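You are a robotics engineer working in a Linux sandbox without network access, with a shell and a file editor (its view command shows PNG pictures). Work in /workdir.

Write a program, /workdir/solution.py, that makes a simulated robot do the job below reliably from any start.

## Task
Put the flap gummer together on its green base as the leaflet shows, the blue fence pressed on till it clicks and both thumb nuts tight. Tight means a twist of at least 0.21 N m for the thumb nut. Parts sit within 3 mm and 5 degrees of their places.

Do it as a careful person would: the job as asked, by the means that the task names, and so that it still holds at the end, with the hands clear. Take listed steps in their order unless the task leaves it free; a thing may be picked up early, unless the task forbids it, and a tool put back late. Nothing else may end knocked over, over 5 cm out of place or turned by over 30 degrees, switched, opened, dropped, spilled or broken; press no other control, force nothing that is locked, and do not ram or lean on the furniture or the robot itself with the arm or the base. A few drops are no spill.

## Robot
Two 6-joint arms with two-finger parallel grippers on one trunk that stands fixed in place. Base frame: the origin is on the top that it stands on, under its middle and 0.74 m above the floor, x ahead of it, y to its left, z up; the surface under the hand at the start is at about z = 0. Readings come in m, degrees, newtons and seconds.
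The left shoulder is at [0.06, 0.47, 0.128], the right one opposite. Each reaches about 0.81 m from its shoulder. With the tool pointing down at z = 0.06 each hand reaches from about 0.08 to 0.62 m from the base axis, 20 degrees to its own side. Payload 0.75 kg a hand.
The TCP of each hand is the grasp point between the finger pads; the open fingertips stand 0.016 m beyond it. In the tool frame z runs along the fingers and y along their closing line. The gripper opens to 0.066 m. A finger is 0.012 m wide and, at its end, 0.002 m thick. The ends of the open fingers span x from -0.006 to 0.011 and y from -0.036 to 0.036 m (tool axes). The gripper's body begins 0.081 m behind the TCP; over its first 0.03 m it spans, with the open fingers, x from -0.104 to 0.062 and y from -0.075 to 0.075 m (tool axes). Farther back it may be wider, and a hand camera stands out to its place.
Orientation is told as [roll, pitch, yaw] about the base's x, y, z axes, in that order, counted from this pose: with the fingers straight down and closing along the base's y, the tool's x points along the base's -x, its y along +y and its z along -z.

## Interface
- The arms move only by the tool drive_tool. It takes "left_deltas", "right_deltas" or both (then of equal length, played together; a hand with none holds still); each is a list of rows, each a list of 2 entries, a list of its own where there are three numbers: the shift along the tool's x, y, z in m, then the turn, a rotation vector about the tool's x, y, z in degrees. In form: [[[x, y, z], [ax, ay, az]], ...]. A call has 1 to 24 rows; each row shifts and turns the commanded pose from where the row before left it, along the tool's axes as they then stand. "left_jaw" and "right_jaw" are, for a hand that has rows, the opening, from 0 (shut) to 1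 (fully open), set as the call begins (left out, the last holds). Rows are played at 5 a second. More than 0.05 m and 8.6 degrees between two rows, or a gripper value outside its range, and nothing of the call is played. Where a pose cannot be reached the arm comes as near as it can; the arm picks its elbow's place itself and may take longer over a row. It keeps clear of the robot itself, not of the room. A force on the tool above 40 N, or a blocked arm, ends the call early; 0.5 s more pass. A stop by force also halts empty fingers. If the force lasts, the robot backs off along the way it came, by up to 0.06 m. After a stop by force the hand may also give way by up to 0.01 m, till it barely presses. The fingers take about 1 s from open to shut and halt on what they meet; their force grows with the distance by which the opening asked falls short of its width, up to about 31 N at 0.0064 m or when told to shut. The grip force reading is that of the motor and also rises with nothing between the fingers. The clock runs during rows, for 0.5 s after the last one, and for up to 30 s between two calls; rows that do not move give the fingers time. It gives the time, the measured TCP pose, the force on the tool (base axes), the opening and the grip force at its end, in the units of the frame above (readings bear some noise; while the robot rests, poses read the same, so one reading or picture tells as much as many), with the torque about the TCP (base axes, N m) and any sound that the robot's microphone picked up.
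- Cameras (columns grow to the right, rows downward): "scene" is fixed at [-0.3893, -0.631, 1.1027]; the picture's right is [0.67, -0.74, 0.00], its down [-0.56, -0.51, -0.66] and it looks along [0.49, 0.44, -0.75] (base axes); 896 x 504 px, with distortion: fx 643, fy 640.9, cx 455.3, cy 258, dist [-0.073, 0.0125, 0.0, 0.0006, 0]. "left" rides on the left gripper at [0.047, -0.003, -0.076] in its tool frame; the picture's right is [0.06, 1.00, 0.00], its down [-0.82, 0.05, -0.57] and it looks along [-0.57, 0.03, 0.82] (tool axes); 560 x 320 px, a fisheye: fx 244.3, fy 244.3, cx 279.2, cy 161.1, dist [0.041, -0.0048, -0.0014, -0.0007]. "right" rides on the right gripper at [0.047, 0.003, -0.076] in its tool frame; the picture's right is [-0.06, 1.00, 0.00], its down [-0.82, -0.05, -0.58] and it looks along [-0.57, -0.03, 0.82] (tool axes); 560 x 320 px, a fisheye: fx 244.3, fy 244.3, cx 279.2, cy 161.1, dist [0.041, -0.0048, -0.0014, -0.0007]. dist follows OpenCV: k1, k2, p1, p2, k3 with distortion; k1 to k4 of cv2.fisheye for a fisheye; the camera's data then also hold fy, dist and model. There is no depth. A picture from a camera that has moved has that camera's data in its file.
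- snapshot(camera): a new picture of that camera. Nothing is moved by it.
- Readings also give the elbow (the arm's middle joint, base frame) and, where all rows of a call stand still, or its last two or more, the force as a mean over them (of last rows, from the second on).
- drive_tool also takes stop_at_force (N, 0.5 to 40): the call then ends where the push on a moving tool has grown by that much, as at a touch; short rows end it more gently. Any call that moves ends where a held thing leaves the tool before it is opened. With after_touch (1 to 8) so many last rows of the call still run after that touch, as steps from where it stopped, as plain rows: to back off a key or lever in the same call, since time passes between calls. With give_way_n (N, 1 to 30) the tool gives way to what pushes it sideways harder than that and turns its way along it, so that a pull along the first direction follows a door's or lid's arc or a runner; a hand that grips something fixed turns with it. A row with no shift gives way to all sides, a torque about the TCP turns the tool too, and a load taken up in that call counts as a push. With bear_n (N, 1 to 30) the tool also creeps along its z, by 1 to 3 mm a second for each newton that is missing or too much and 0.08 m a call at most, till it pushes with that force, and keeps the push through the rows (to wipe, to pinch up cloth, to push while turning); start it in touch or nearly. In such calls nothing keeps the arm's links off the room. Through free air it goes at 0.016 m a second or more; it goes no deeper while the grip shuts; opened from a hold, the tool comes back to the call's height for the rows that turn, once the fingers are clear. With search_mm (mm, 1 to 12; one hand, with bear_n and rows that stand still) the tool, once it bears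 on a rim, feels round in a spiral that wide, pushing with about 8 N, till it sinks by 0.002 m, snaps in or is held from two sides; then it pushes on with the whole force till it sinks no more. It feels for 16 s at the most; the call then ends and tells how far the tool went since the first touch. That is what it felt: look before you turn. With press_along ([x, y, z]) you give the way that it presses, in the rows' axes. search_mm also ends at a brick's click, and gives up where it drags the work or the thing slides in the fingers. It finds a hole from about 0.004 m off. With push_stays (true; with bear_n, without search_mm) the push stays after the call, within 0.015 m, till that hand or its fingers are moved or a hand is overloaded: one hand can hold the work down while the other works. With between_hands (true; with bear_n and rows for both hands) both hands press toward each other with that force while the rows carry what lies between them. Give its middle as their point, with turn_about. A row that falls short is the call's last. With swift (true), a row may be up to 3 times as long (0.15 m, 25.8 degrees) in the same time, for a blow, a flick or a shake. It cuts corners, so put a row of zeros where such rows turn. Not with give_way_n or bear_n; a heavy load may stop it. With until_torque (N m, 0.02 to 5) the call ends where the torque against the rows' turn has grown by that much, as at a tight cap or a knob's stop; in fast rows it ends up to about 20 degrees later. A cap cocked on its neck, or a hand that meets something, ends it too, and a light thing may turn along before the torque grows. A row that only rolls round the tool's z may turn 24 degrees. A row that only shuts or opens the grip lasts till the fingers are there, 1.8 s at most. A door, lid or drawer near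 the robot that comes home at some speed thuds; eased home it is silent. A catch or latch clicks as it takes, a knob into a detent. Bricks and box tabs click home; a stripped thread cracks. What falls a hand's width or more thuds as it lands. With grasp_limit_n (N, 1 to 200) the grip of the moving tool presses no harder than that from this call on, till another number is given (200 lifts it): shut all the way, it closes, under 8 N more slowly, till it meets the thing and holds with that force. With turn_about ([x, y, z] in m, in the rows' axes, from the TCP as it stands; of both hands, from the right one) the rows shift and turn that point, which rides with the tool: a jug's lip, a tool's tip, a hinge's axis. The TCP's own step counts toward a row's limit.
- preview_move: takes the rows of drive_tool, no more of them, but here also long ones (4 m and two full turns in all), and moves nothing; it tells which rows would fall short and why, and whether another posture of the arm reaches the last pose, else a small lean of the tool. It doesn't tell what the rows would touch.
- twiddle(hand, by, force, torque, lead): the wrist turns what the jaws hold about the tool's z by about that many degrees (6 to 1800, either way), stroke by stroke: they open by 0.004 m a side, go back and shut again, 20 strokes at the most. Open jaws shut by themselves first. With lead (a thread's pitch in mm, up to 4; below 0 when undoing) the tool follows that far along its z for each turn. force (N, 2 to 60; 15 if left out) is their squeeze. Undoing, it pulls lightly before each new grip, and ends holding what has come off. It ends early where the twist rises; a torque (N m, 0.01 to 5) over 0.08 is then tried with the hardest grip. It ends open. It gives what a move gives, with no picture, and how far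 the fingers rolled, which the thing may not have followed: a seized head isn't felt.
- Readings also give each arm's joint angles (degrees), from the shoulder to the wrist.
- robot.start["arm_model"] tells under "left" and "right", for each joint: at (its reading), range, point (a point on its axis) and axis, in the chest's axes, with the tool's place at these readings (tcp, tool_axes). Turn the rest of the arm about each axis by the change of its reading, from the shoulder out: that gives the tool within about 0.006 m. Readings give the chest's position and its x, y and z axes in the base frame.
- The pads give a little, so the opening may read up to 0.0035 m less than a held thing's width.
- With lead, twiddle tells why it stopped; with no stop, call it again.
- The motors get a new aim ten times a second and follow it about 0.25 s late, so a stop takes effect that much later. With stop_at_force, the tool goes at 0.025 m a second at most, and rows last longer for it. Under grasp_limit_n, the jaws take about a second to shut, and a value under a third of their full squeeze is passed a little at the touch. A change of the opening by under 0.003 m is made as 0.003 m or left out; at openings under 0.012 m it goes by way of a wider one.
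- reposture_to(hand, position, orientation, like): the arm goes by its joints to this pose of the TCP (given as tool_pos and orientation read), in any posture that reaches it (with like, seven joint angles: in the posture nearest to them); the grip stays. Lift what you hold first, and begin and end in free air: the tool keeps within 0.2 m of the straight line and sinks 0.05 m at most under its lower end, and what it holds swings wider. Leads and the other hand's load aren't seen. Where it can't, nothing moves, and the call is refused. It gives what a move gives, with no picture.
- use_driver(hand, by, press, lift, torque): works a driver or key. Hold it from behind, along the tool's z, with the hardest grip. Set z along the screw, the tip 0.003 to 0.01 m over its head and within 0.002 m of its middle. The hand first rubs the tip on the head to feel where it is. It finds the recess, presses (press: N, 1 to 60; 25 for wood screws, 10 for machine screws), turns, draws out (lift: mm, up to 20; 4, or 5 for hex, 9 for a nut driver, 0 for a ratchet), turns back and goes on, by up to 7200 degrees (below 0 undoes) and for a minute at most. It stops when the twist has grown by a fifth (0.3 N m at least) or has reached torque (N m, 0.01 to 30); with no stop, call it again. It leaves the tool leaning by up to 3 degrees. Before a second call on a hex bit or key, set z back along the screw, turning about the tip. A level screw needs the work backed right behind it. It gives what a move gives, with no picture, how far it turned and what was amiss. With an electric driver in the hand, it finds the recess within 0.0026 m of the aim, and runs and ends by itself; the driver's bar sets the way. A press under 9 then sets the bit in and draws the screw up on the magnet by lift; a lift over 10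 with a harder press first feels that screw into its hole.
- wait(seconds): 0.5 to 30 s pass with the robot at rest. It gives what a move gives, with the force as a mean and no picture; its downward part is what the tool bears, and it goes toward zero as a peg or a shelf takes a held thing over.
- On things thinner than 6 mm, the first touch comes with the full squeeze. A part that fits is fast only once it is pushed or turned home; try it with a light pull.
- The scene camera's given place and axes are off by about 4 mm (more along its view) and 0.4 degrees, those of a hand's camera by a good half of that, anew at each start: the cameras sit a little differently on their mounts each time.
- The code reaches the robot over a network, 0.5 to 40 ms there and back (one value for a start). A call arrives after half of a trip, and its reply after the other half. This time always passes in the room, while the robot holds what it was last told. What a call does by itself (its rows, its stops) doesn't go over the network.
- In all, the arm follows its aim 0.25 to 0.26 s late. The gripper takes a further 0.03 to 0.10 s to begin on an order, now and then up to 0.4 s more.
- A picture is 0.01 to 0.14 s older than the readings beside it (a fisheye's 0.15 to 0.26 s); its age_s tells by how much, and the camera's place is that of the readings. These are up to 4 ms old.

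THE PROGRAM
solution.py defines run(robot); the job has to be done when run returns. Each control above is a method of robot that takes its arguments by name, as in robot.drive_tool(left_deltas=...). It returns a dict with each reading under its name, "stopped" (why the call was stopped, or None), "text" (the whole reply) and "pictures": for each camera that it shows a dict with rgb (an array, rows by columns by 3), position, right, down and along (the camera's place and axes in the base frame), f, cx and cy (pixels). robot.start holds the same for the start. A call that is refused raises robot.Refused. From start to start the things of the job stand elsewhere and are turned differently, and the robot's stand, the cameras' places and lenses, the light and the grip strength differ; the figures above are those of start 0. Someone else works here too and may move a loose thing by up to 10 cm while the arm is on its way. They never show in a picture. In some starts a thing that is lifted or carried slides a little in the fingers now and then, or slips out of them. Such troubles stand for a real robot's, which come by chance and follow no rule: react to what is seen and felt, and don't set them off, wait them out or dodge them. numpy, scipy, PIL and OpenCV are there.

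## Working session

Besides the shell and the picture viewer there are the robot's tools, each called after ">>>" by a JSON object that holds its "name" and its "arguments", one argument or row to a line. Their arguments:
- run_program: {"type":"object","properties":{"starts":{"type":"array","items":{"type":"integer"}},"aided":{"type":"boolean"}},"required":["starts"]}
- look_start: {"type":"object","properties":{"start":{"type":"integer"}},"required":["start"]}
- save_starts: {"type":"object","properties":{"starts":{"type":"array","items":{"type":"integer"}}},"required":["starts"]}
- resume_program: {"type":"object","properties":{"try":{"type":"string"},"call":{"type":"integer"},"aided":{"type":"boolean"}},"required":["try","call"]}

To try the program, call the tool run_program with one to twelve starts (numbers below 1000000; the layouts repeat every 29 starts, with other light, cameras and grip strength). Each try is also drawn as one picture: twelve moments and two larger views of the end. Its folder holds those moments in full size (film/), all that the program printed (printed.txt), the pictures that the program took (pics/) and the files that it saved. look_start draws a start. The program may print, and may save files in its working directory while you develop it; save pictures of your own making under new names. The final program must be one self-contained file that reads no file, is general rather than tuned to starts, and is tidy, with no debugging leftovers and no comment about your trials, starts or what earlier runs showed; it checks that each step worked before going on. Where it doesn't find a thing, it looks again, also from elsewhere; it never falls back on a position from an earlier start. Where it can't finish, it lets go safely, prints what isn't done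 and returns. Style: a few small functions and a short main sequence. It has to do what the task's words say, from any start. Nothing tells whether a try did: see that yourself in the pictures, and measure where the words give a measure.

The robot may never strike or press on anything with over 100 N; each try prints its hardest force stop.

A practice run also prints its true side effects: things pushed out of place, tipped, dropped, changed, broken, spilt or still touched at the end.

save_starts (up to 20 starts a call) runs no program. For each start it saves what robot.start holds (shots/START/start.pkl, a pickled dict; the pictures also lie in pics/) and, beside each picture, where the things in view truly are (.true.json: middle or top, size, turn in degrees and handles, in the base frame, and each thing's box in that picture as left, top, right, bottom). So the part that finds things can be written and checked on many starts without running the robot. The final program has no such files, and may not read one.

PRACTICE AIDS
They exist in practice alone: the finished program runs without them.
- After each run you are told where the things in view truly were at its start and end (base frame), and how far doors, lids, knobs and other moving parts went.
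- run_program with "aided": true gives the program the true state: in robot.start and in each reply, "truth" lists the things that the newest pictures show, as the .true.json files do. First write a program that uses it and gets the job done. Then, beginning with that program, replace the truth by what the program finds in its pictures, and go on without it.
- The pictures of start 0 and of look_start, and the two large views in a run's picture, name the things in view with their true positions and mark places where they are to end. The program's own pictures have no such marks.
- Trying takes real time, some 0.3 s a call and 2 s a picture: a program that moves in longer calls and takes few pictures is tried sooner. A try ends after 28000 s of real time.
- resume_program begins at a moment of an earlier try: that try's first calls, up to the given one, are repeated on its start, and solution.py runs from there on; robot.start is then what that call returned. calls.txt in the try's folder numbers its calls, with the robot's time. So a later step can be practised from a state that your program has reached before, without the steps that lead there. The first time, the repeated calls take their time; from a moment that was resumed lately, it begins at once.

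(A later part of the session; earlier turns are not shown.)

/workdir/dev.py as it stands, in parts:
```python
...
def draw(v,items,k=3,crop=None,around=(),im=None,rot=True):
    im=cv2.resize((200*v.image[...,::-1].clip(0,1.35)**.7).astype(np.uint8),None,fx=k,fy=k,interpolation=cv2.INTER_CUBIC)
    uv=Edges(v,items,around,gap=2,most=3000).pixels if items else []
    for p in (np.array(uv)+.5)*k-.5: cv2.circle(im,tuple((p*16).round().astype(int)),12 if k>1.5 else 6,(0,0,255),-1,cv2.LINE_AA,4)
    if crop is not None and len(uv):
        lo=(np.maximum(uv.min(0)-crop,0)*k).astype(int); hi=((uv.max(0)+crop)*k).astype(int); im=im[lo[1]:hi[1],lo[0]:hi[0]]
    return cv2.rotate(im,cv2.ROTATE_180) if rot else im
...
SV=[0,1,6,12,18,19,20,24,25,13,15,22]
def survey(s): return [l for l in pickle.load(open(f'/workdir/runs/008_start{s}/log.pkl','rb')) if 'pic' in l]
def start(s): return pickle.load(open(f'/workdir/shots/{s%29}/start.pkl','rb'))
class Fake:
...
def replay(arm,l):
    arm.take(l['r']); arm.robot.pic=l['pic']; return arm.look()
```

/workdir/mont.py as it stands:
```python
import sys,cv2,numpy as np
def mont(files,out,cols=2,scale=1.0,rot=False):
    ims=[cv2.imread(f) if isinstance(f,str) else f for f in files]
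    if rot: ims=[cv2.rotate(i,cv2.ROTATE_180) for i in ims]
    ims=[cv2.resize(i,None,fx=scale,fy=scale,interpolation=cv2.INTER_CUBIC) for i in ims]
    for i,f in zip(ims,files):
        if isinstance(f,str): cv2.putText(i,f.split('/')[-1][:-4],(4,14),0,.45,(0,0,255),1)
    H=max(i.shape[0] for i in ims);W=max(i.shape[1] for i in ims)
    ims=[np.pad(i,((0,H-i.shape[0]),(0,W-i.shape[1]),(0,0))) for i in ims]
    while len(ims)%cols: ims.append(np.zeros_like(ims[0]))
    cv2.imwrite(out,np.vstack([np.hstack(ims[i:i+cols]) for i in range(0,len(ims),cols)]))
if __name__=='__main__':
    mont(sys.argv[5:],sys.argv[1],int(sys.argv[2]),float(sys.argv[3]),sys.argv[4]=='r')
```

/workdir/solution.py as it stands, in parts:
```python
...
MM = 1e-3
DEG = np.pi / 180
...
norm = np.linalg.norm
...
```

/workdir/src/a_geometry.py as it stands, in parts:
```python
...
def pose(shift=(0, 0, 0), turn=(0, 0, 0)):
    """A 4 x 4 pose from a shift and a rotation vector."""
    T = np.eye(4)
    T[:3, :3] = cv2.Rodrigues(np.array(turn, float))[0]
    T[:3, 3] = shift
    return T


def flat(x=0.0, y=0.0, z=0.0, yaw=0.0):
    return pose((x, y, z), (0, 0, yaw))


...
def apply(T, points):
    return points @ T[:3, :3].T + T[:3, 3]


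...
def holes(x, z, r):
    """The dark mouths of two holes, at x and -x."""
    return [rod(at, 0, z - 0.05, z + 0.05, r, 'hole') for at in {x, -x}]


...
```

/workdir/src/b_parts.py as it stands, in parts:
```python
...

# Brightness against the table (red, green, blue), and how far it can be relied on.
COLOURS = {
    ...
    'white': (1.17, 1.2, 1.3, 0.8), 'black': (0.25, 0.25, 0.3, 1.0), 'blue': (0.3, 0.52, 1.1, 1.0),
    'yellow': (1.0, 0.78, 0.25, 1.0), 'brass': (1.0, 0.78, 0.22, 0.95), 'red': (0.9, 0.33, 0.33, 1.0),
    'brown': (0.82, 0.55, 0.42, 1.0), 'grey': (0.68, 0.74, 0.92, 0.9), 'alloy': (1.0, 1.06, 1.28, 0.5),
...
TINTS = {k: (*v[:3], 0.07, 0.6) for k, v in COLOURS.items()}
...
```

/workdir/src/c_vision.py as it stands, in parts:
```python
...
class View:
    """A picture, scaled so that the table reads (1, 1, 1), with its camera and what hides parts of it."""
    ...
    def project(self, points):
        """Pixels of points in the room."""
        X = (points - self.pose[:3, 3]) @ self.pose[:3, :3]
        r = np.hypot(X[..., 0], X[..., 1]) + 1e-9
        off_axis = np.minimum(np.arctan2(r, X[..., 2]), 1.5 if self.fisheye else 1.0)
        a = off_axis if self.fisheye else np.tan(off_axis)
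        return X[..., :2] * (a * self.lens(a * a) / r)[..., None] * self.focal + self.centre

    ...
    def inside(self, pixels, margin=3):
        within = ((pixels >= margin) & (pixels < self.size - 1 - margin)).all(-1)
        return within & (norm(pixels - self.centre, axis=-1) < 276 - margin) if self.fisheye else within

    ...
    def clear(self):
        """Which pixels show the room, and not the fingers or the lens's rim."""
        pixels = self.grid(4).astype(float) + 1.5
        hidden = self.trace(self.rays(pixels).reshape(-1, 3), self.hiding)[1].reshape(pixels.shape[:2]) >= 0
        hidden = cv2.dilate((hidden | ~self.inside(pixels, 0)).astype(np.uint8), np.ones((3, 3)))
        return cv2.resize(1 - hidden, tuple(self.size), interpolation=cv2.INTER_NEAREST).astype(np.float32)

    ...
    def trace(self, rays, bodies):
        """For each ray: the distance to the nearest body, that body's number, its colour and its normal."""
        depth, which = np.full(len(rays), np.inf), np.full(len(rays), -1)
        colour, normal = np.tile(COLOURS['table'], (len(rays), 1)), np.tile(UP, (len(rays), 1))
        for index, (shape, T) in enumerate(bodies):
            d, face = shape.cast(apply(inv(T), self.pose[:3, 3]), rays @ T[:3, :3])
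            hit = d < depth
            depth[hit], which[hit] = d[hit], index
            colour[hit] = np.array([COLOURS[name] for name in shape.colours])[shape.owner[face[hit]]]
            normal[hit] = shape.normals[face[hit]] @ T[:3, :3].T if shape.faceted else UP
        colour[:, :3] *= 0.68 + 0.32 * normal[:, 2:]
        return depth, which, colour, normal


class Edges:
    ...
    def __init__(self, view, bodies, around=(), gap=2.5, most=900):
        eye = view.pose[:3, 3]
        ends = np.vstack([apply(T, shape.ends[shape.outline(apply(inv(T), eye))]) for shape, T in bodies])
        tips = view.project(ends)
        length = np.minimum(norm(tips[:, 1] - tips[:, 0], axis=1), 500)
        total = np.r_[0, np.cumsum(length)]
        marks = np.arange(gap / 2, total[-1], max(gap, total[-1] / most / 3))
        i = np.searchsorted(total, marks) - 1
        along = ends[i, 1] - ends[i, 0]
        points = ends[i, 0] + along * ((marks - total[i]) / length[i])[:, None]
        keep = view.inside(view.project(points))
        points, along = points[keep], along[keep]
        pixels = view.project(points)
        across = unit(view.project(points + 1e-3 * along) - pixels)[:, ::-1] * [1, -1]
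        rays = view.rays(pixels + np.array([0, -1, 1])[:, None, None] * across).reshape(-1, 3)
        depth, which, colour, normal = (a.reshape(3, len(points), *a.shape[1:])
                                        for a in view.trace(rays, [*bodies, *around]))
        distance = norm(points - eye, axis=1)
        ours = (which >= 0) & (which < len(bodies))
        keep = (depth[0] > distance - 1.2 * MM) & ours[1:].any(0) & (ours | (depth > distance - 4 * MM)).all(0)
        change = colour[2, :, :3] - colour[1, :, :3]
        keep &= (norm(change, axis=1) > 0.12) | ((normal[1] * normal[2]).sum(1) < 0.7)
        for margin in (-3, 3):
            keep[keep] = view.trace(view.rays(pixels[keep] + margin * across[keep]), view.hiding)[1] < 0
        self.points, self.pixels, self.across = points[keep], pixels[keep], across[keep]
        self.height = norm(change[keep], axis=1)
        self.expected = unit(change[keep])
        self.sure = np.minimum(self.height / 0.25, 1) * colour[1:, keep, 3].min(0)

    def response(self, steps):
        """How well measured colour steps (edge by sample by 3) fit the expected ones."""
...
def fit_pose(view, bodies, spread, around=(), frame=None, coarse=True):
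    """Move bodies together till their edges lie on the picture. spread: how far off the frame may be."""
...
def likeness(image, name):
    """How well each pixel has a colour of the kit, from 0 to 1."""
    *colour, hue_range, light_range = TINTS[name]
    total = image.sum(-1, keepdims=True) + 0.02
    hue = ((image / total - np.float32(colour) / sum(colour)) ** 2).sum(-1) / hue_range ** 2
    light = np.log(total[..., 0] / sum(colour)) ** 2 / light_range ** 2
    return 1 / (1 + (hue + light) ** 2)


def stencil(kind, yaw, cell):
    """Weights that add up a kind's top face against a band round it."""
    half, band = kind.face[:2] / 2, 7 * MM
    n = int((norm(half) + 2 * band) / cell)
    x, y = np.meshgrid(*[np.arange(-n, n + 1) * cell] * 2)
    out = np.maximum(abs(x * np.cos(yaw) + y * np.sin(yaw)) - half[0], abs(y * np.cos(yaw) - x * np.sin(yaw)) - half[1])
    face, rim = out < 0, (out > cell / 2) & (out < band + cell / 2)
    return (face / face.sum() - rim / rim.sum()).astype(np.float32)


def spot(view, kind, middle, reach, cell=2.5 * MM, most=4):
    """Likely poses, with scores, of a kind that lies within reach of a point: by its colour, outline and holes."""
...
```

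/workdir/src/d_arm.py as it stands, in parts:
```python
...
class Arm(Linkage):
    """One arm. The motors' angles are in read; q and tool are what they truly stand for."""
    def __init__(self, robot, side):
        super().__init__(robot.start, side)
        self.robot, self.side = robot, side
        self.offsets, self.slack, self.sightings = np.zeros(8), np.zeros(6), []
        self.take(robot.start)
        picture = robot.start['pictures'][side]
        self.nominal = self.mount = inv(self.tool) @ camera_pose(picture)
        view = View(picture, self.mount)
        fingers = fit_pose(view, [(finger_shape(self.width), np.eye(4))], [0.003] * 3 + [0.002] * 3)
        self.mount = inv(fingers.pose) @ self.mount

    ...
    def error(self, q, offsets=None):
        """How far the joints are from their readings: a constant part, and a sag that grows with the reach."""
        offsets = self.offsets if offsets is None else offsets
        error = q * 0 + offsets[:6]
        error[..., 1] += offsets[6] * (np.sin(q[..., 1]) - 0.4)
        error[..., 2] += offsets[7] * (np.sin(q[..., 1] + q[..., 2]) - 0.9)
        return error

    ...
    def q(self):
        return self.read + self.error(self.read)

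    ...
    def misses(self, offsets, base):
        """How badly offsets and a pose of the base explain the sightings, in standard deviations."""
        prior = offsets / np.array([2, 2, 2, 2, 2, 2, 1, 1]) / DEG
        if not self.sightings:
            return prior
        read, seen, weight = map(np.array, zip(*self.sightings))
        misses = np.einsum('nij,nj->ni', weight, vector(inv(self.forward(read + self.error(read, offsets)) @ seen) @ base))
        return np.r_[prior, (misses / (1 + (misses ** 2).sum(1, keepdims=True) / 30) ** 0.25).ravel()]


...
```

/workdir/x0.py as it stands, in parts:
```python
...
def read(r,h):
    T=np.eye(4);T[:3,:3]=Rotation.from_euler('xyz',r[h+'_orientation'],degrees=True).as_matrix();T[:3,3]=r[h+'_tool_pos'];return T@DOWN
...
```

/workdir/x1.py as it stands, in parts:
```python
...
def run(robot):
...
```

```bash
cd /workdir && cat >> dev.py <<'E'
KN={k.name:k for k in KINDS}
def true_pose(t):
    k=KN[t['name']]; yaw=t['yaw']*DEG+(np.pi/2 if t['size'][0]<t['size'][1] else 0)
    c=np.array(t['centre']); T=flat(*c,yaw)
    return T@pose(-(k.shape.low+k.shape.high)/2)
def truths(L):
    out={}
    for l in L:
        for t in l['truth'] or []: out[(t['name'],round(t['centre'][0],2),round(t['centre'][1],2))]=t
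    return list(out.values())
def calibrated(s):
    base,off=pickle.load(open('/workdir/cal8.pkl','rb'))[s]; rb=Fake(start(s)); arms={h:Arm(rb,h) for h in('left','right')}
    for a,o in zip(arms.values(),off): a.offsets=o[:len(a.offsets)]
    return base,arms
E
cat > t.py <<'E'
from dev import *
import collections
st=collections.defaultdict(list); err=collections.defaultdict(list)
for s in SV:
    L=survey(s); base,arms=calibrated(s); TT=truths(L)
    print(s,base[:2,3],[(t['name'],np.round(np.array(t['centre'][:2])-base[:2,3],3).tolist(),t['yaw'],t['size']) for t in TT if 'leaf' in t['name']], 'others',sorted({t['name'] for t in TT}-set(KN)) if s==0 else '')
    for l in L:
        v=replay(arms[l['h']],l)
        for k,T in [(KN[t['name']],true_pose(t)) for t in TT if t['name'] in KN and t['tilt']<3]+[(BASE,base)]:
            x,y=np.meshgrid(np.linspace(-.4,.4,11)*k.face[0],np.linspace(-.2,.2,5)*k.face[1])
            P=apply(T,np.c_[x.ravel(),y.ravel(),x.ravel()*0+k.face[2]-k.rise]); px=v.project(P)
            if not v.inside(px).all() or norm(P[0]-v.pose[:3,3])>.5: continue
            ij=px.round().astype(int)
            if v.clear[ij[:,1],ij[:,0]].min()<1: continue
            st[k.name].append(np.median(v.image[ij[:,1],ij[:,0]],0))
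            if k is not BASE and k is not REST and k is not GUMMER:
                f=fit_pose(v,[(k.shape,T)],[.004,.004,.002,.01,.01,.03]); err[k.name].append(np.r_[(f.pose[:3,3]-T[:3,3])*1e3,f.share])
for n,c in st.items():
    c=np.array(c); h=c/c.sum(1,keepdims=True); m=np.median(h,0); b=np.log(c.mean(1))
    print(n.ljust(15),len(c),np.median(c,0).round(2),'hue',m,'dev',np.percentile(norm(h-m,axis=1),[50,90,97]),'light',np.percentile(b-np.median(b),[3,10,90,97]).round(2))
for n,e in err.items():
    e=np.array(e); print(n.ljust(15),np.median(e,0).round(2),e.std(0).round(2),np.percentile(e[:,3],[5,25]).round(2))
E
python3 t.py
```

```text
0 [ 0.309 -0.001] [] others ['blue spacer', 'letter g block']
1 [0.268 0.098] [] others 
6 [0.314 0.053] [] others 
12 [ 0.265 -0.002] [('leaflet', [0.317, -0.027], -93.0, [0.42, 0.193, 0.265])] others 
18 [ 0.252 -0.003] [] others 
19 [0.319 0.052] [] others 
20 [ 0.268 -0.005] [] others 
24 [0.319 0.053] [] others 
25 [0.306 0.052] [] others 
13 [0.318 0.053] [] others 
15 [0.309 0.101] [] others 
22 [0.311 0.146] [] others 
feed board      34 [0.75 0.55 0.41] hue [0.44  0.318 0.241] dev [0.006 0.021 0.025] light [-0.21 -0.13  0.1   0.15]
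roller rest     23 [1.   0.82 0.68] hue [0.401 0.328 0.271] dev [0.006 0.045 0.063] light [-0.24 -0.19  0.08  0.13]
paste pan       54 [0.99 0.8  0.41] hue [0.449 0.366 0.185] dev [0.034 0.063 0.081] light [-0.29 -0.16  0.17  0.22]
gumming roller  31 [0.92 0.76 0.29] hue [0.461 0.388 0.15 ] dev [0.018 0.109 0.124] light [-0.26 -0.21  0.39  0.45]
delivery board  37 [0.7  0.76 0.89] hue [0.299 0.323 0.379] dev [0.004 0.116 0.208] light [-0.68 -0.21  0.05  0.07]
tie bar         43 [1.13 1.19 1.33] hue [0.309 0.325 0.367] dev [0.005 0.011 0.016] light [-0.21 -0.13  0.17  0.21]
bearing block   269 [1.09 1.12 1.2 ] hue [0.32  0.329 0.352] dev [0.004 0.011 0.018] light [-0.23 -0.14  0.08  0.13]
base            24 [0.33 0.46 0.47] hue [0.278 0.357 0.369] dev [0.018 0.031 0.04 ] light [-0.16 -0.14  0.28  0.33]
bearing cap     136 [0.36 0.38 0.43] hue [0.311 0.323 0.367] dev [0.005 0.018 0.032] light [-0.28 -0.16  0.21  0.6 ]
paper fence     65 [0.42 0.6  1.01] hue [0.21  0.292 0.496] dev [0.025 0.066 0.126] light [-0.59 -0.19  0.13  0.16]
thumb nut       144 [0.89 0.76 0.33] hue [0.448 0.381 0.171] dev [0.017 0.067 0.122] light [-0.33 -0.24  0.32  0.44]
rubber roller   32 [0.88 0.37 0.36] hue [0.541 0.234 0.225] dev [0.018 0.031 0.039] light [-0.16 -0.15  0.08  0.13]
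feed board      [ 2.79  0.44 -0.29  0.92] [7.34 2.86 1.13 0.11] [0.71 0.85]
paste pan       [ 0.54  0.6  -0.88  0.6 ] [5.52 2.99 1.42 0.1 ] [0.47 0.54]
delivery board  [ 2.73 -0.81  0.86  0.71] [6.58 2.9  0.73 0.16] [0.51 0.61]
tie bar         [ 2.31 -0.25  0.56  0.91] [5.6  2.73 1.02 0.12] [0.69 0.78]
bearing block   [ 1.82 -0.18  0.29  0.82] [4.91 2.77 0.77 0.09] [0.65 0.76]
bearing cap     [ 1.97 -0.59 -0.46  0.96] [5.08 2.72 0.7  0.06] [0.82 0.92]
paper fence     [ 0.83 -1.16 -0.16  0.98] [4.37 3.4  0.57 0.05] [0.86 0.96]
thumb nut       [ 1.59 -0.64  0.97  0.91] [5.1  2.94 0.81 0.14] [0.53 0.83]
rubber roller   [ 5.08  0.5  -0.71  0.64] [3.61 2.73 0.87 0.18] [0.28 0.52]
```

```bash
cd /workdir && python3 - <<'E'
s=open('src/b_parts.py').read()
a=s.index('# Brightness against');b=s.index('BOTH = ')
s=s[:a]+'''# Red, green and blue against the table; how far an edge can be relied on; how much hue and brightness vary.
COLOURS = {
    'table': (1.0, 1.0, 1.0, 1.0, 0.02, 0.5), 'hole': (0.22, 0.21, 0.21, 0.9, 0.1, 1.0),
    'green': (0.34, 0.46, 0.48, 1.0, 0.045, 0.6), 'white': (1.12, 1.15, 1.24, 0.8, 0.022, 0.35),
    'black': (0.32, 0.34, 0.39, 1.0, 0.05, 0.7), 'blue': (0.4, 0.58, 1.0, 1.0, 0.12, 0.9),
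    'brass': (0.95, 0.77, 0.33, 1.0, 0.11, 0.9), 'red': (0.88, 0.37, 0.36, 1.0, 0.08, 0.7),
    'brown': (0.75, 0.55, 0.41, 1.0, 0.04, 0.5), 'grey': (0.7, 0.76, 0.89, 0.9, 0.028, 0.45),
    'alloy': (1.13, 1.19, 1.35, 0.5, 0.028, 0.45), 'steel': (0.9, 0.93, 1.0, 0.2, 0.1, 1.0),
    'wood': (1.0, 0.82, 0.68, 0.9, 0.04, 0.5), 'finger': (0.24, 0.24, 0.27, 0.99, 0.1, 1.0),
}
'''+s[b:]
s=s.replace("'yellow'","'brass'")
open('src/b_parts.py','w').write(s)
s=open('src/c_vision.py').read()
s=s.replace("*colour, hue_range, light_range = TINTS[name]","*colour, _, hue_range, light_range = COLOURS[name]")
s=s.replace("np.tile(COLOURS['table'], (len(rays), 1))","np.ones((len(rays), 4))").replace("[COLOURS[name] for name in shape.colours]","[COLOURS[name][:4] for name in shape.colours]")
open('src/c_vision.py','w').write(s)
s=open('src/d_arm.py').read()
s=s.replace("        error[..., 2] += offsets[7] * (np.sin(q[..., 1] + q[..., 2]) - 0.9)\n","").replace("np.zeros(8), np.zeros(6), []","np.zeros(7), np.zeros(6), []").replace("[2, 2, 2, 2, 2, 2, 1, 1]","[1.5, 1.5, 1.5, 2.5, 2.5, 2.5, 1]")
open('src/d_arm.py','w').write(s)
E
cat > t.py <<'E'
from dev import *
ims=[]
for s in SV[:8]:
    L=survey(s); base,arms=calibrated(s)
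    X,Y=np.meshgrid(np.arange(.55,-.42,-.002),np.arange(.7,-.72,-.002),indexing='ij'); P=np.stack([X,Y,X*0],-1)+base[:3,3]
    best=np.zeros(X.shape);out=np.zeros(X.shape+(3,),np.float32)
    for l in L:
        v=replay(arms[l['h']],l); px=v.project(P).astype(np.float32)
        w=cv2.remap(v.clear,px,None,cv2.INTER_NEAREST)/norm(P-v.pose[:3,3],axis=-1); im=cv2.remap(v.image,px,None,cv2.INTER_LINEAR)
        m=w>best; out[m]=im[m]; best[m]=w[m]
    im=(190*out[...,::-1].clip(0,1.33)).astype(np.uint8).copy()
    for k in range(0,712,50): cv2.line(im,(k,0),(k,500),(255,0,0) if k!=350 else (0,0,255),1)
    for k in range(25,500,50): cv2.line(im,(0,k),(712,k),(255,0,0) if k!=275 else (0,0,255),1)
    cv2.putText(im,str(s),(5,20),0,.7,(0,0,255),2); ims.append(im)
mont(ims,'v/a.png',2,1)
E
python3 t.py
```

```text
(no output)
```

View /workdir/v/a.png

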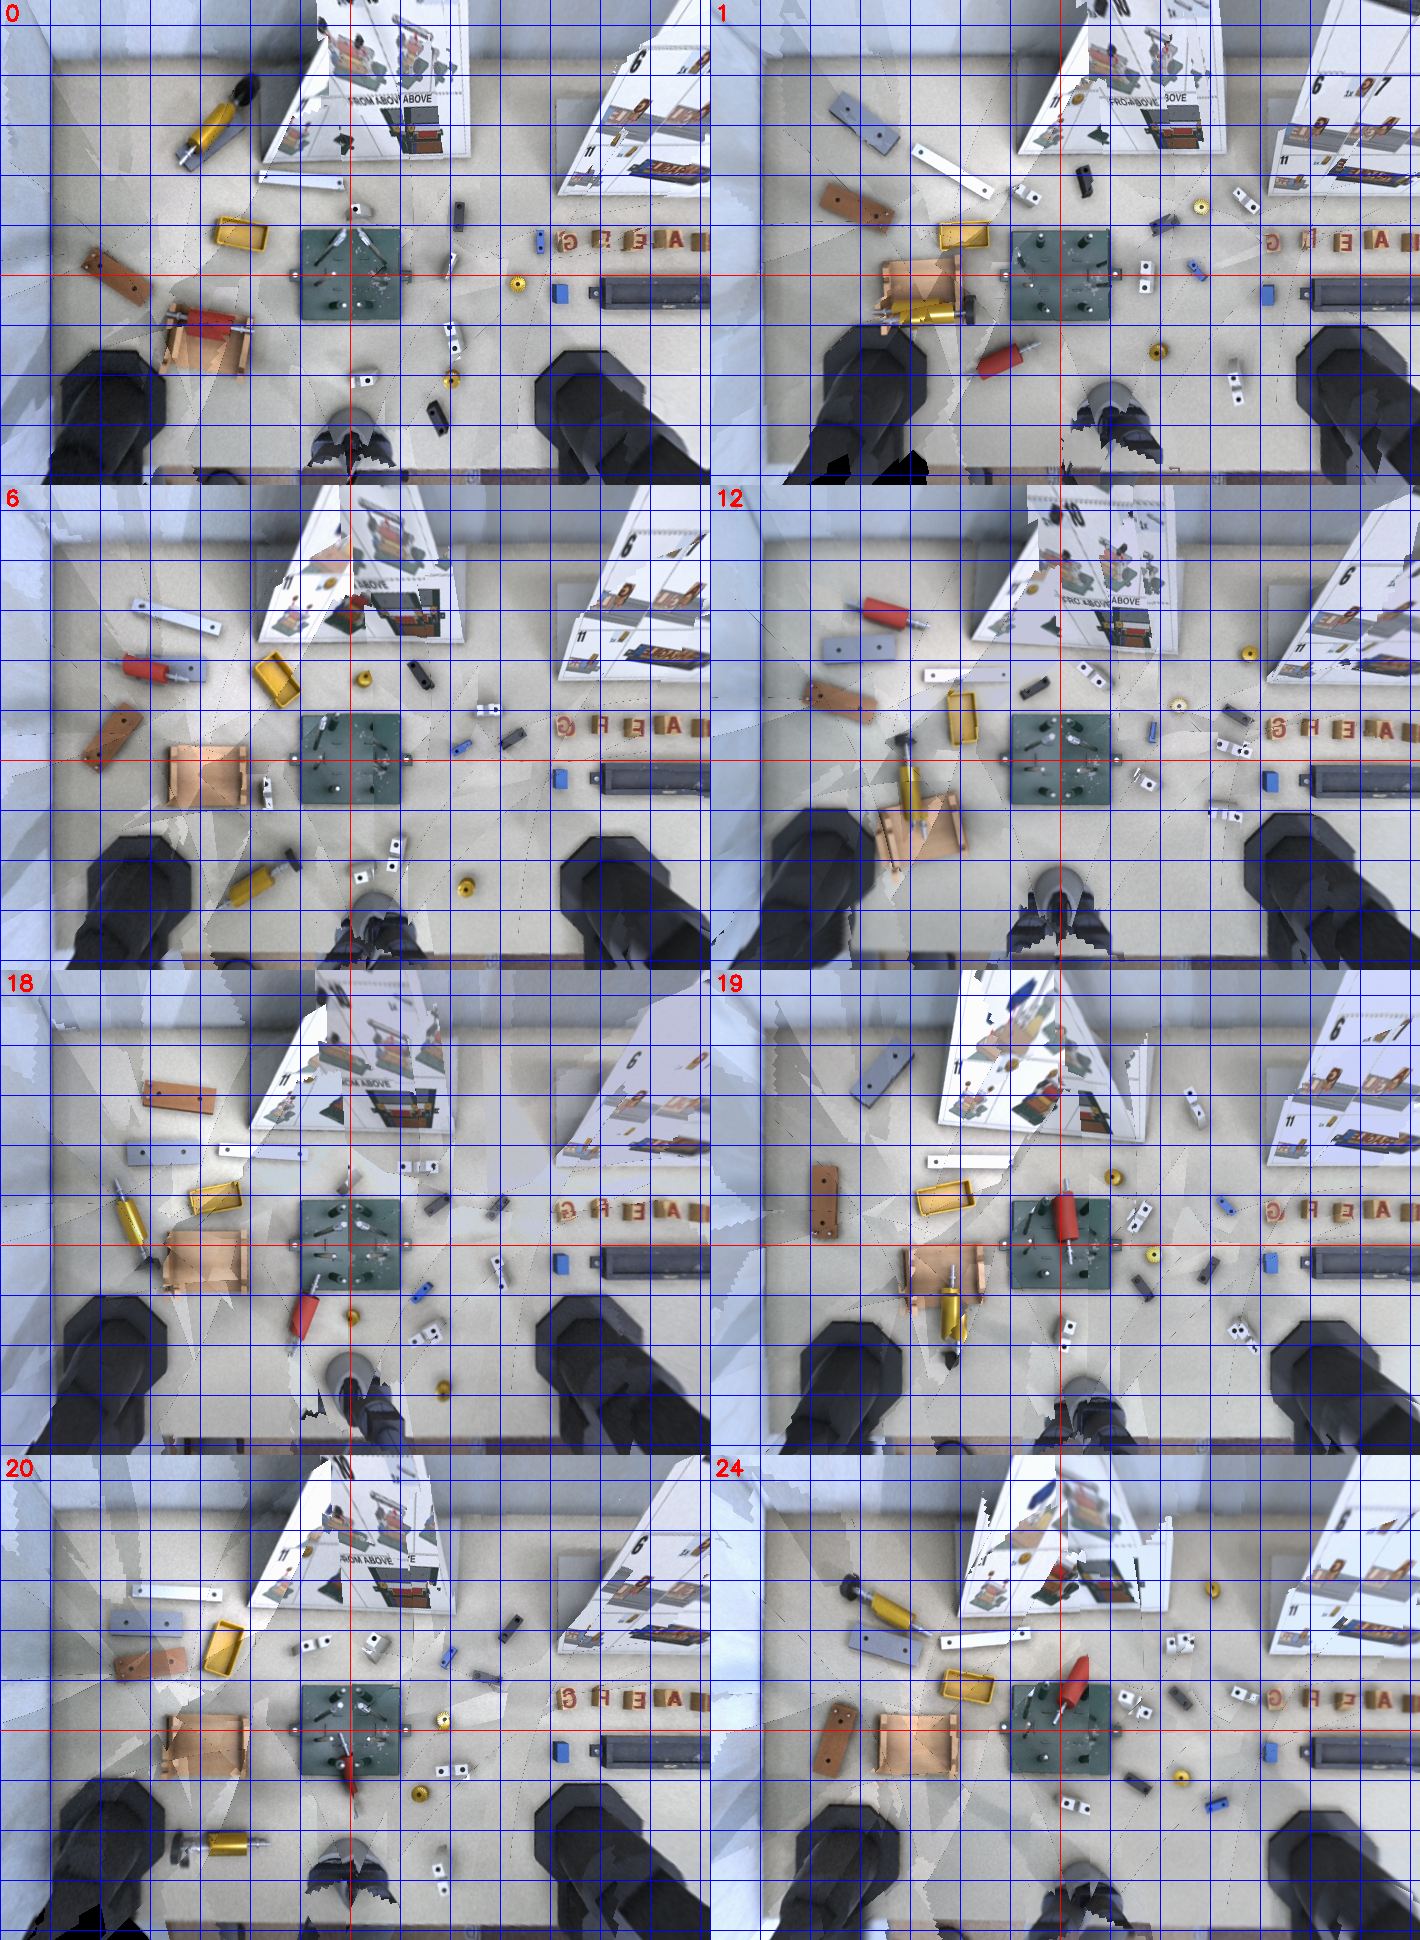

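```bash
cd /workdir && cat > t.py <<'E'
from dev import *
import collections
rows=collections.defaultdict(list); t0=time.time()
ALL={}
for s in SV:
    L=survey(s); base,arms=calibrated(s); TT=truths(L); ALL[s]=[]
    for li,l in enumerate(L):
        v=replay(arms[l['h']],l); mid=v.pose[:3,3]+v.pose[:3,2]*.3
        for k in KINDS:
            for sc,T in spot(v,k,mid,.42):
                d=[(norm(true_pose(t)[:2,3]-T[:2,3]),i) for i,t in enumerate(TT) if t['name']==k.name]
                e,i=min(d) if d else (9,-1)
                ALL[s].append((k.name,sc,T,li,e,i))
print(time.time()-t0)
pickle.dump(ALL,open('det.pkl','wb'))
for k in KINDS:
    best=[];fp=[]
    for s in SV:
        D=[d for d in ALL[s] if d[0]==k.name]; ids={d[5] for d in D if d[4]<.03}
        best+=[(round(float(max(d[1] for d in D if d[5]==i and d[4]<.03)),2),s) for i in ids]+[(0,s)]*(k.count-len(ids))
        fp+=[(round(float(d[1]),2),s,d[3]) for d in D if d[4]>=.03]
    print(k.name,'| worst true',sorted(best)[:5],'| false',len(fp),sorted(fp)[::-1][:6])
E
python3 t.py
```

```text
Still running in the background as job /tmp/bash_jobs.1000/d7a5213682bb (pid 2252).
```

```bash
cat /tmp/bash_jobs.1000/d7a5213682bb/stdout /tmp/bash_jobs.1000/d7a5213682bb/stderr
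```

```text
628.0104675292969
paste pan | worst true [(0.66, 19), (0.67, 1), (0.67, 15), (0.67, 18), (0.68, 0)] | false 133 [(0.68, 6, 0), (0.68, 0, 10), (0.68, 0, 9), (0.67, 24, 8), (0.67, 6, 4), (0.66, 25, 0)]
bearing block | worst true [(0.69, 19), (0.74, 24), (0.76, 22), (0.78, 15), (0.81, 18)] | false 582 [(0.71, 0, 13), (0.7, 12, 16), (0.7, 6, 13), (0.69, 15, 13), (0.69, 13, 13), (0.68, 20, 16)]
gumming roller | worst true [(0.57, 1), (0.59, 20), (0.61, 22), (0.63, 15), (0.63, 19)] | false 264 [(0.59, 25, 3), (0.54, 19, 8), (0.52, 22, 1), (0.52, 18, 8), (0.52, 13, 5), (0.52, 12, 10)]
rubber roller | worst true [(0.57, 0), (0.75, 1), (0.77, 19), (0.78, 24), (0.79, 18)] | false 20 [(0.59, 24, 8), (0.59, 24, 4), (0.58, 24, 16), (0.56, 20, 5), (0.54, 19, 3), (0.49, 19, 13)]
feed board | worst true [(1.01, 12), (1.02, 0), (1.13, 19), (1.17, 13), (1.19, 20)] | false 857 [(0.66, 22, 9), (0.56, 20, 8), (0.55, 20, 8), (0.55, 15, 2), (0.54, 13, 9), (0.53, 24, 9)]
delivery board | worst true [(0.49, 0), (0.59, 6), (1.18, 15), (1.24, 13), (1.24, 19)] | false 883 [(0.65, 18, 10), (0.62, 18, 9), (0.6, 20, 4), (0.6, 18, 4), (0.57, 24, 2), (0.57, 18, 2)]
paper fence | worst true [(0.97, 15), (1.04, 24), (1.07, 13), (1.07, 18), (1.1, 6)] | false 800 [(0.84, 6, 3), (0.8, 19, 17), (0.79, 22, 1), (0.79, 19, 18), (0.79, 0, 14), (0.77, 22, 3)]
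bearing cap | worst true [(0.99, 25), (1.03, 18), (1.05, 12), (1.05, 12), (1.05, 24)] | false 774 [(0.88, 20, 12), (0.87, 12, 12), (0.86, 13, 5), (0.86, 1, 12), (0.84, 1, 6), (0.83, 22, 13)]
tie bar | worst true [(0.99, 12), (1.08, 6), (1.09, 15), (1.13, 22), (1.17, 13)] | false 818 [(0.64, 18, 8), (0.59, 12, 17), (0.57, 12, 18), (0.56, 25, 7), (0.56, 25, 5), (0.56, 19, 6)]
thumb nut | worst true [(0.92, 18), (1.04, 22), (1.06, 12), (1.06, 13), (1.06, 13)] | false 721 [(0.77, 22, 6), (0.76, 22, 0), (0.74, 22, 5), (0.7, 13, 1), (0.7, 12, 3), (0.69, 22, 5)]
roller rest | worst true [(0, 12), (0.36, 0), (0.5, 1), (0.62, 19), (0.67, 13)] | false 39 [(0.65, 12, 0), (0.6, 12, 5), (0.59, 12, 5), (0.58, 24, 9), (0.52, 12, 4), (0.51, 22, 1)]
```

```bash
cd /workdir && python3 - <<'E'
s=open('src/c_vision.py').read()
a=s.index('def stencil(')
s=s[:a]+'''def match_probes(probes, yaws, cell):
    """The best sum of probes (map, x, y, weight) about each cell of some maps, and the turn at which it comes."""
    pad = int(max(np.hypot(x, y) for _, x, y, _ in probes) / cell) + 2
    padded = {id(layer): np.pad(layer.astype(np.float32), pad) for layer, *_ in probes}
    h, w = probes[0][0].shape
    best, turn = np.zeros((2, h, w), np.float32)
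    for yaw in yaws:
        score = np.zeros_like(best)
        for layer, x, y, weight in probes:
            j, i = (apply(flat(yaw=yaw), np.array([x, y, 0]))[:2] / cell).round().astype(int) + pad
            cv2.scaleAdd(padded[id(layer)][i:i + h, j:j + w], weight, score, score)
        turn[score > best], best = yaw, np.maximum(best, score)
    return best, turn


def spot(view, kind, middle, reach, most=4):
    """Likely poses, with scores, of a kind that lies within reach of a point: by its colour, outline and holes."""
    length, width, top = kind.face
    cell = 2.5 * MM if kind.holes is not None else width / 12
    steps = np.arange(-reach - length / 2, reach + length / 2, cell)
    cells = np.stack(np.meshgrid(middle[0] + steps, middle[1] + steps, top), -1)[:, :, 0].astype(np.float32)
    pixels = view.project(cells).astype(np.float32)
    seen = cv2.remap(view.clear, pixels, None, cv2.INTER_NEAREST) * (norm(cells - view.pose[:3, 3], axis=-1) < 0.6)
    x, y, w, h = cv2.boundingRect(seen.astype(np.uint8))
    if min(w, h) < 8:
        return []
    cells, pixels, seen = (a[y:y + h, x:x + w] for a in (cells, pixels, seen))
    image = cv2.remap(view.image, pixels, None, cv2.INTER_LINEAR)
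    like = (likeness(image, kind.colour) - 0.5) * seen
    face, rim = cv2.blur(like, (int(0.4 * width / cell) * 2 + 1,) * 2), cv2.blur(like, (3, 3))
    along, gap = np.linspace(-1, 1, int(length / width) + 1), 2.2 * cell
    probes = [(face, a * (length - width) / 2, 0, 1 / len(along)) for a in along]
    probes += [(rim, a * length * 0.4, s * (width / 2 + gap), -0.1) for a in (-1, 0, 1) for s in BOTH]
    probes += [(rim, s * (length / 2 + gap), t * width / 4, -0.1) for s in BOTH for t in BOTH]
    if kind.holes is not None:
        grey = image.mean(-1) + 0.03
        dots = 1 - grey / cv2.morphologyEx(grey, cv2.MORPH_CLOSE, cv2.getStructuringElement(cv2.MORPH_ELLIPSE, (7, 7)))
        dots = np.minimum(cv2.GaussianBlur(dots * seen, (0, 0), 1.0), 0.4)
        probes += [(dots, s * kind.holes * MM, 0, 0.6) for s in BOTH]
    yaws = np.linspace(-0.1, 0.1, 5) if kind is BASE else np.arange(0, np.pi, 3.5 * cell / length)
    best, turn = match_probes(probes, yaws, cell)
    peaks = (best >= cv2.dilate(best, np.ones((9, 9)))) & (best > 0.3) & (norm(cells[..., :2] - middle[:2], axis=-1) < reach)
    found = sorted(zip(best[peaks], turn[peaks], cells[peaks]), key=lambda peak: -peak[0])[:most]
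    return [(score, flat(*at[:2], kind.rise, yaw)) for score, yaw, at in found]
'''
s=s.replace('''        self.sure = np.minimum(self.height / 0.25, 1) * colour[1:, keep, 3].min(0)
''','''        self.sure = np.minimum(self.height / 0.25, 1) * colour[1:, keep, 3].min(0)
        self.weight = np.where(self.points[:, 2] < view.shade, 0.15, 1.0) * (self.sure + 0.25)
''')
open('src/c_vision.py','w').write(s)
E
cat > t.py <<'E'
from dev import *
View.shade=0.004
s=19;L=survey(s); base,arms=calibrated(s); TT=truths(L)
import cProfile
v=replay(arms['left'],L[3]); mid=v.pose[:3,3]+v.pose[:3,2]*.3
cProfile.run('[spot(v,k,mid,.42) for k in KINDS]','/tmp/p')
import pstats;pstats.Stats('/tmp/p').sort_stats('tottime').print_stats(8)
ims=[]
for k in (PAN,RUBBER,GUMMER,DELIVERY,REST,BLOCK):
  n=0
  for s in (19,12,0,18,1,6,25):
    L=survey(s); base,arms=calibrated(s); TT=truths(L); c=[]
    for l in L:
        v=replay(arms[l['h']],l)
        for t in TT:
            if t['name']==k.name:
                T=true_pose(t); px=v.project(apply(T,k.shape.ends[:,0]))
                if v.inside(px).all() and v.clear[px[:,1].astype(int),px[:,0].astype(int)].mean()>.9: c.append((norm(v.pose[:3,3]-T[:3,3]),v,T))
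    if c and n<5:
        _,v,T=min(c,key=lambda c:c[0]); f=fit_pose(v,[(k.shape,T)],[.006,.006,.003,.02,.02,.04]); im=draw(v,[(k.shape,f.pose)],4,10)
        sc=min(380/im.shape[1],300/im.shape[0]); im=cv2.resize(im,None,fx=sc,fy=sc,interpolation=cv2.INTER_AREA); cv2.putText(im,f'{f.share:.2f}',(2,14),0,.5,(255,0,0)); ims.append(im);n+=1
  ims+=[ims[-1]*0]*(5-n)
mont(ims,'v/a.png',5)
E
python3 t.py | tail -16
```

```text
         79203 function calls in 0.373 seconds

   Ordered by: internal time
   List reduced from 150 to 8 due to restriction <8>

   ncalls  tottime  percall  cumtime  percall filename:lineno(function)
       59    0.064    0.001    0.064    0.001 {method 'reduce' of 'numpy.ufunc' objects}
     4934    0.061    0.000    0.061    0.000 {scaleAdd}
       11    0.055    0.005    0.197    0.018 /workdir/src/c_vision.py:212(match_probes)
       11    0.040    0.004    0.042    0.004 /workdir/src/c_vision.py:21(project)
     4971    0.027    0.000    0.027    0.000 {Rodrigues}
       11    0.019    0.002    0.372    0.034 /workdir/src/c_vision.py:227(spot)
       22    0.013    0.001    0.013    0.001 {remap}
     4935    0.011    0.000    0.011    0.000 /workdir/src/a_geometry.py:39(apply)
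```

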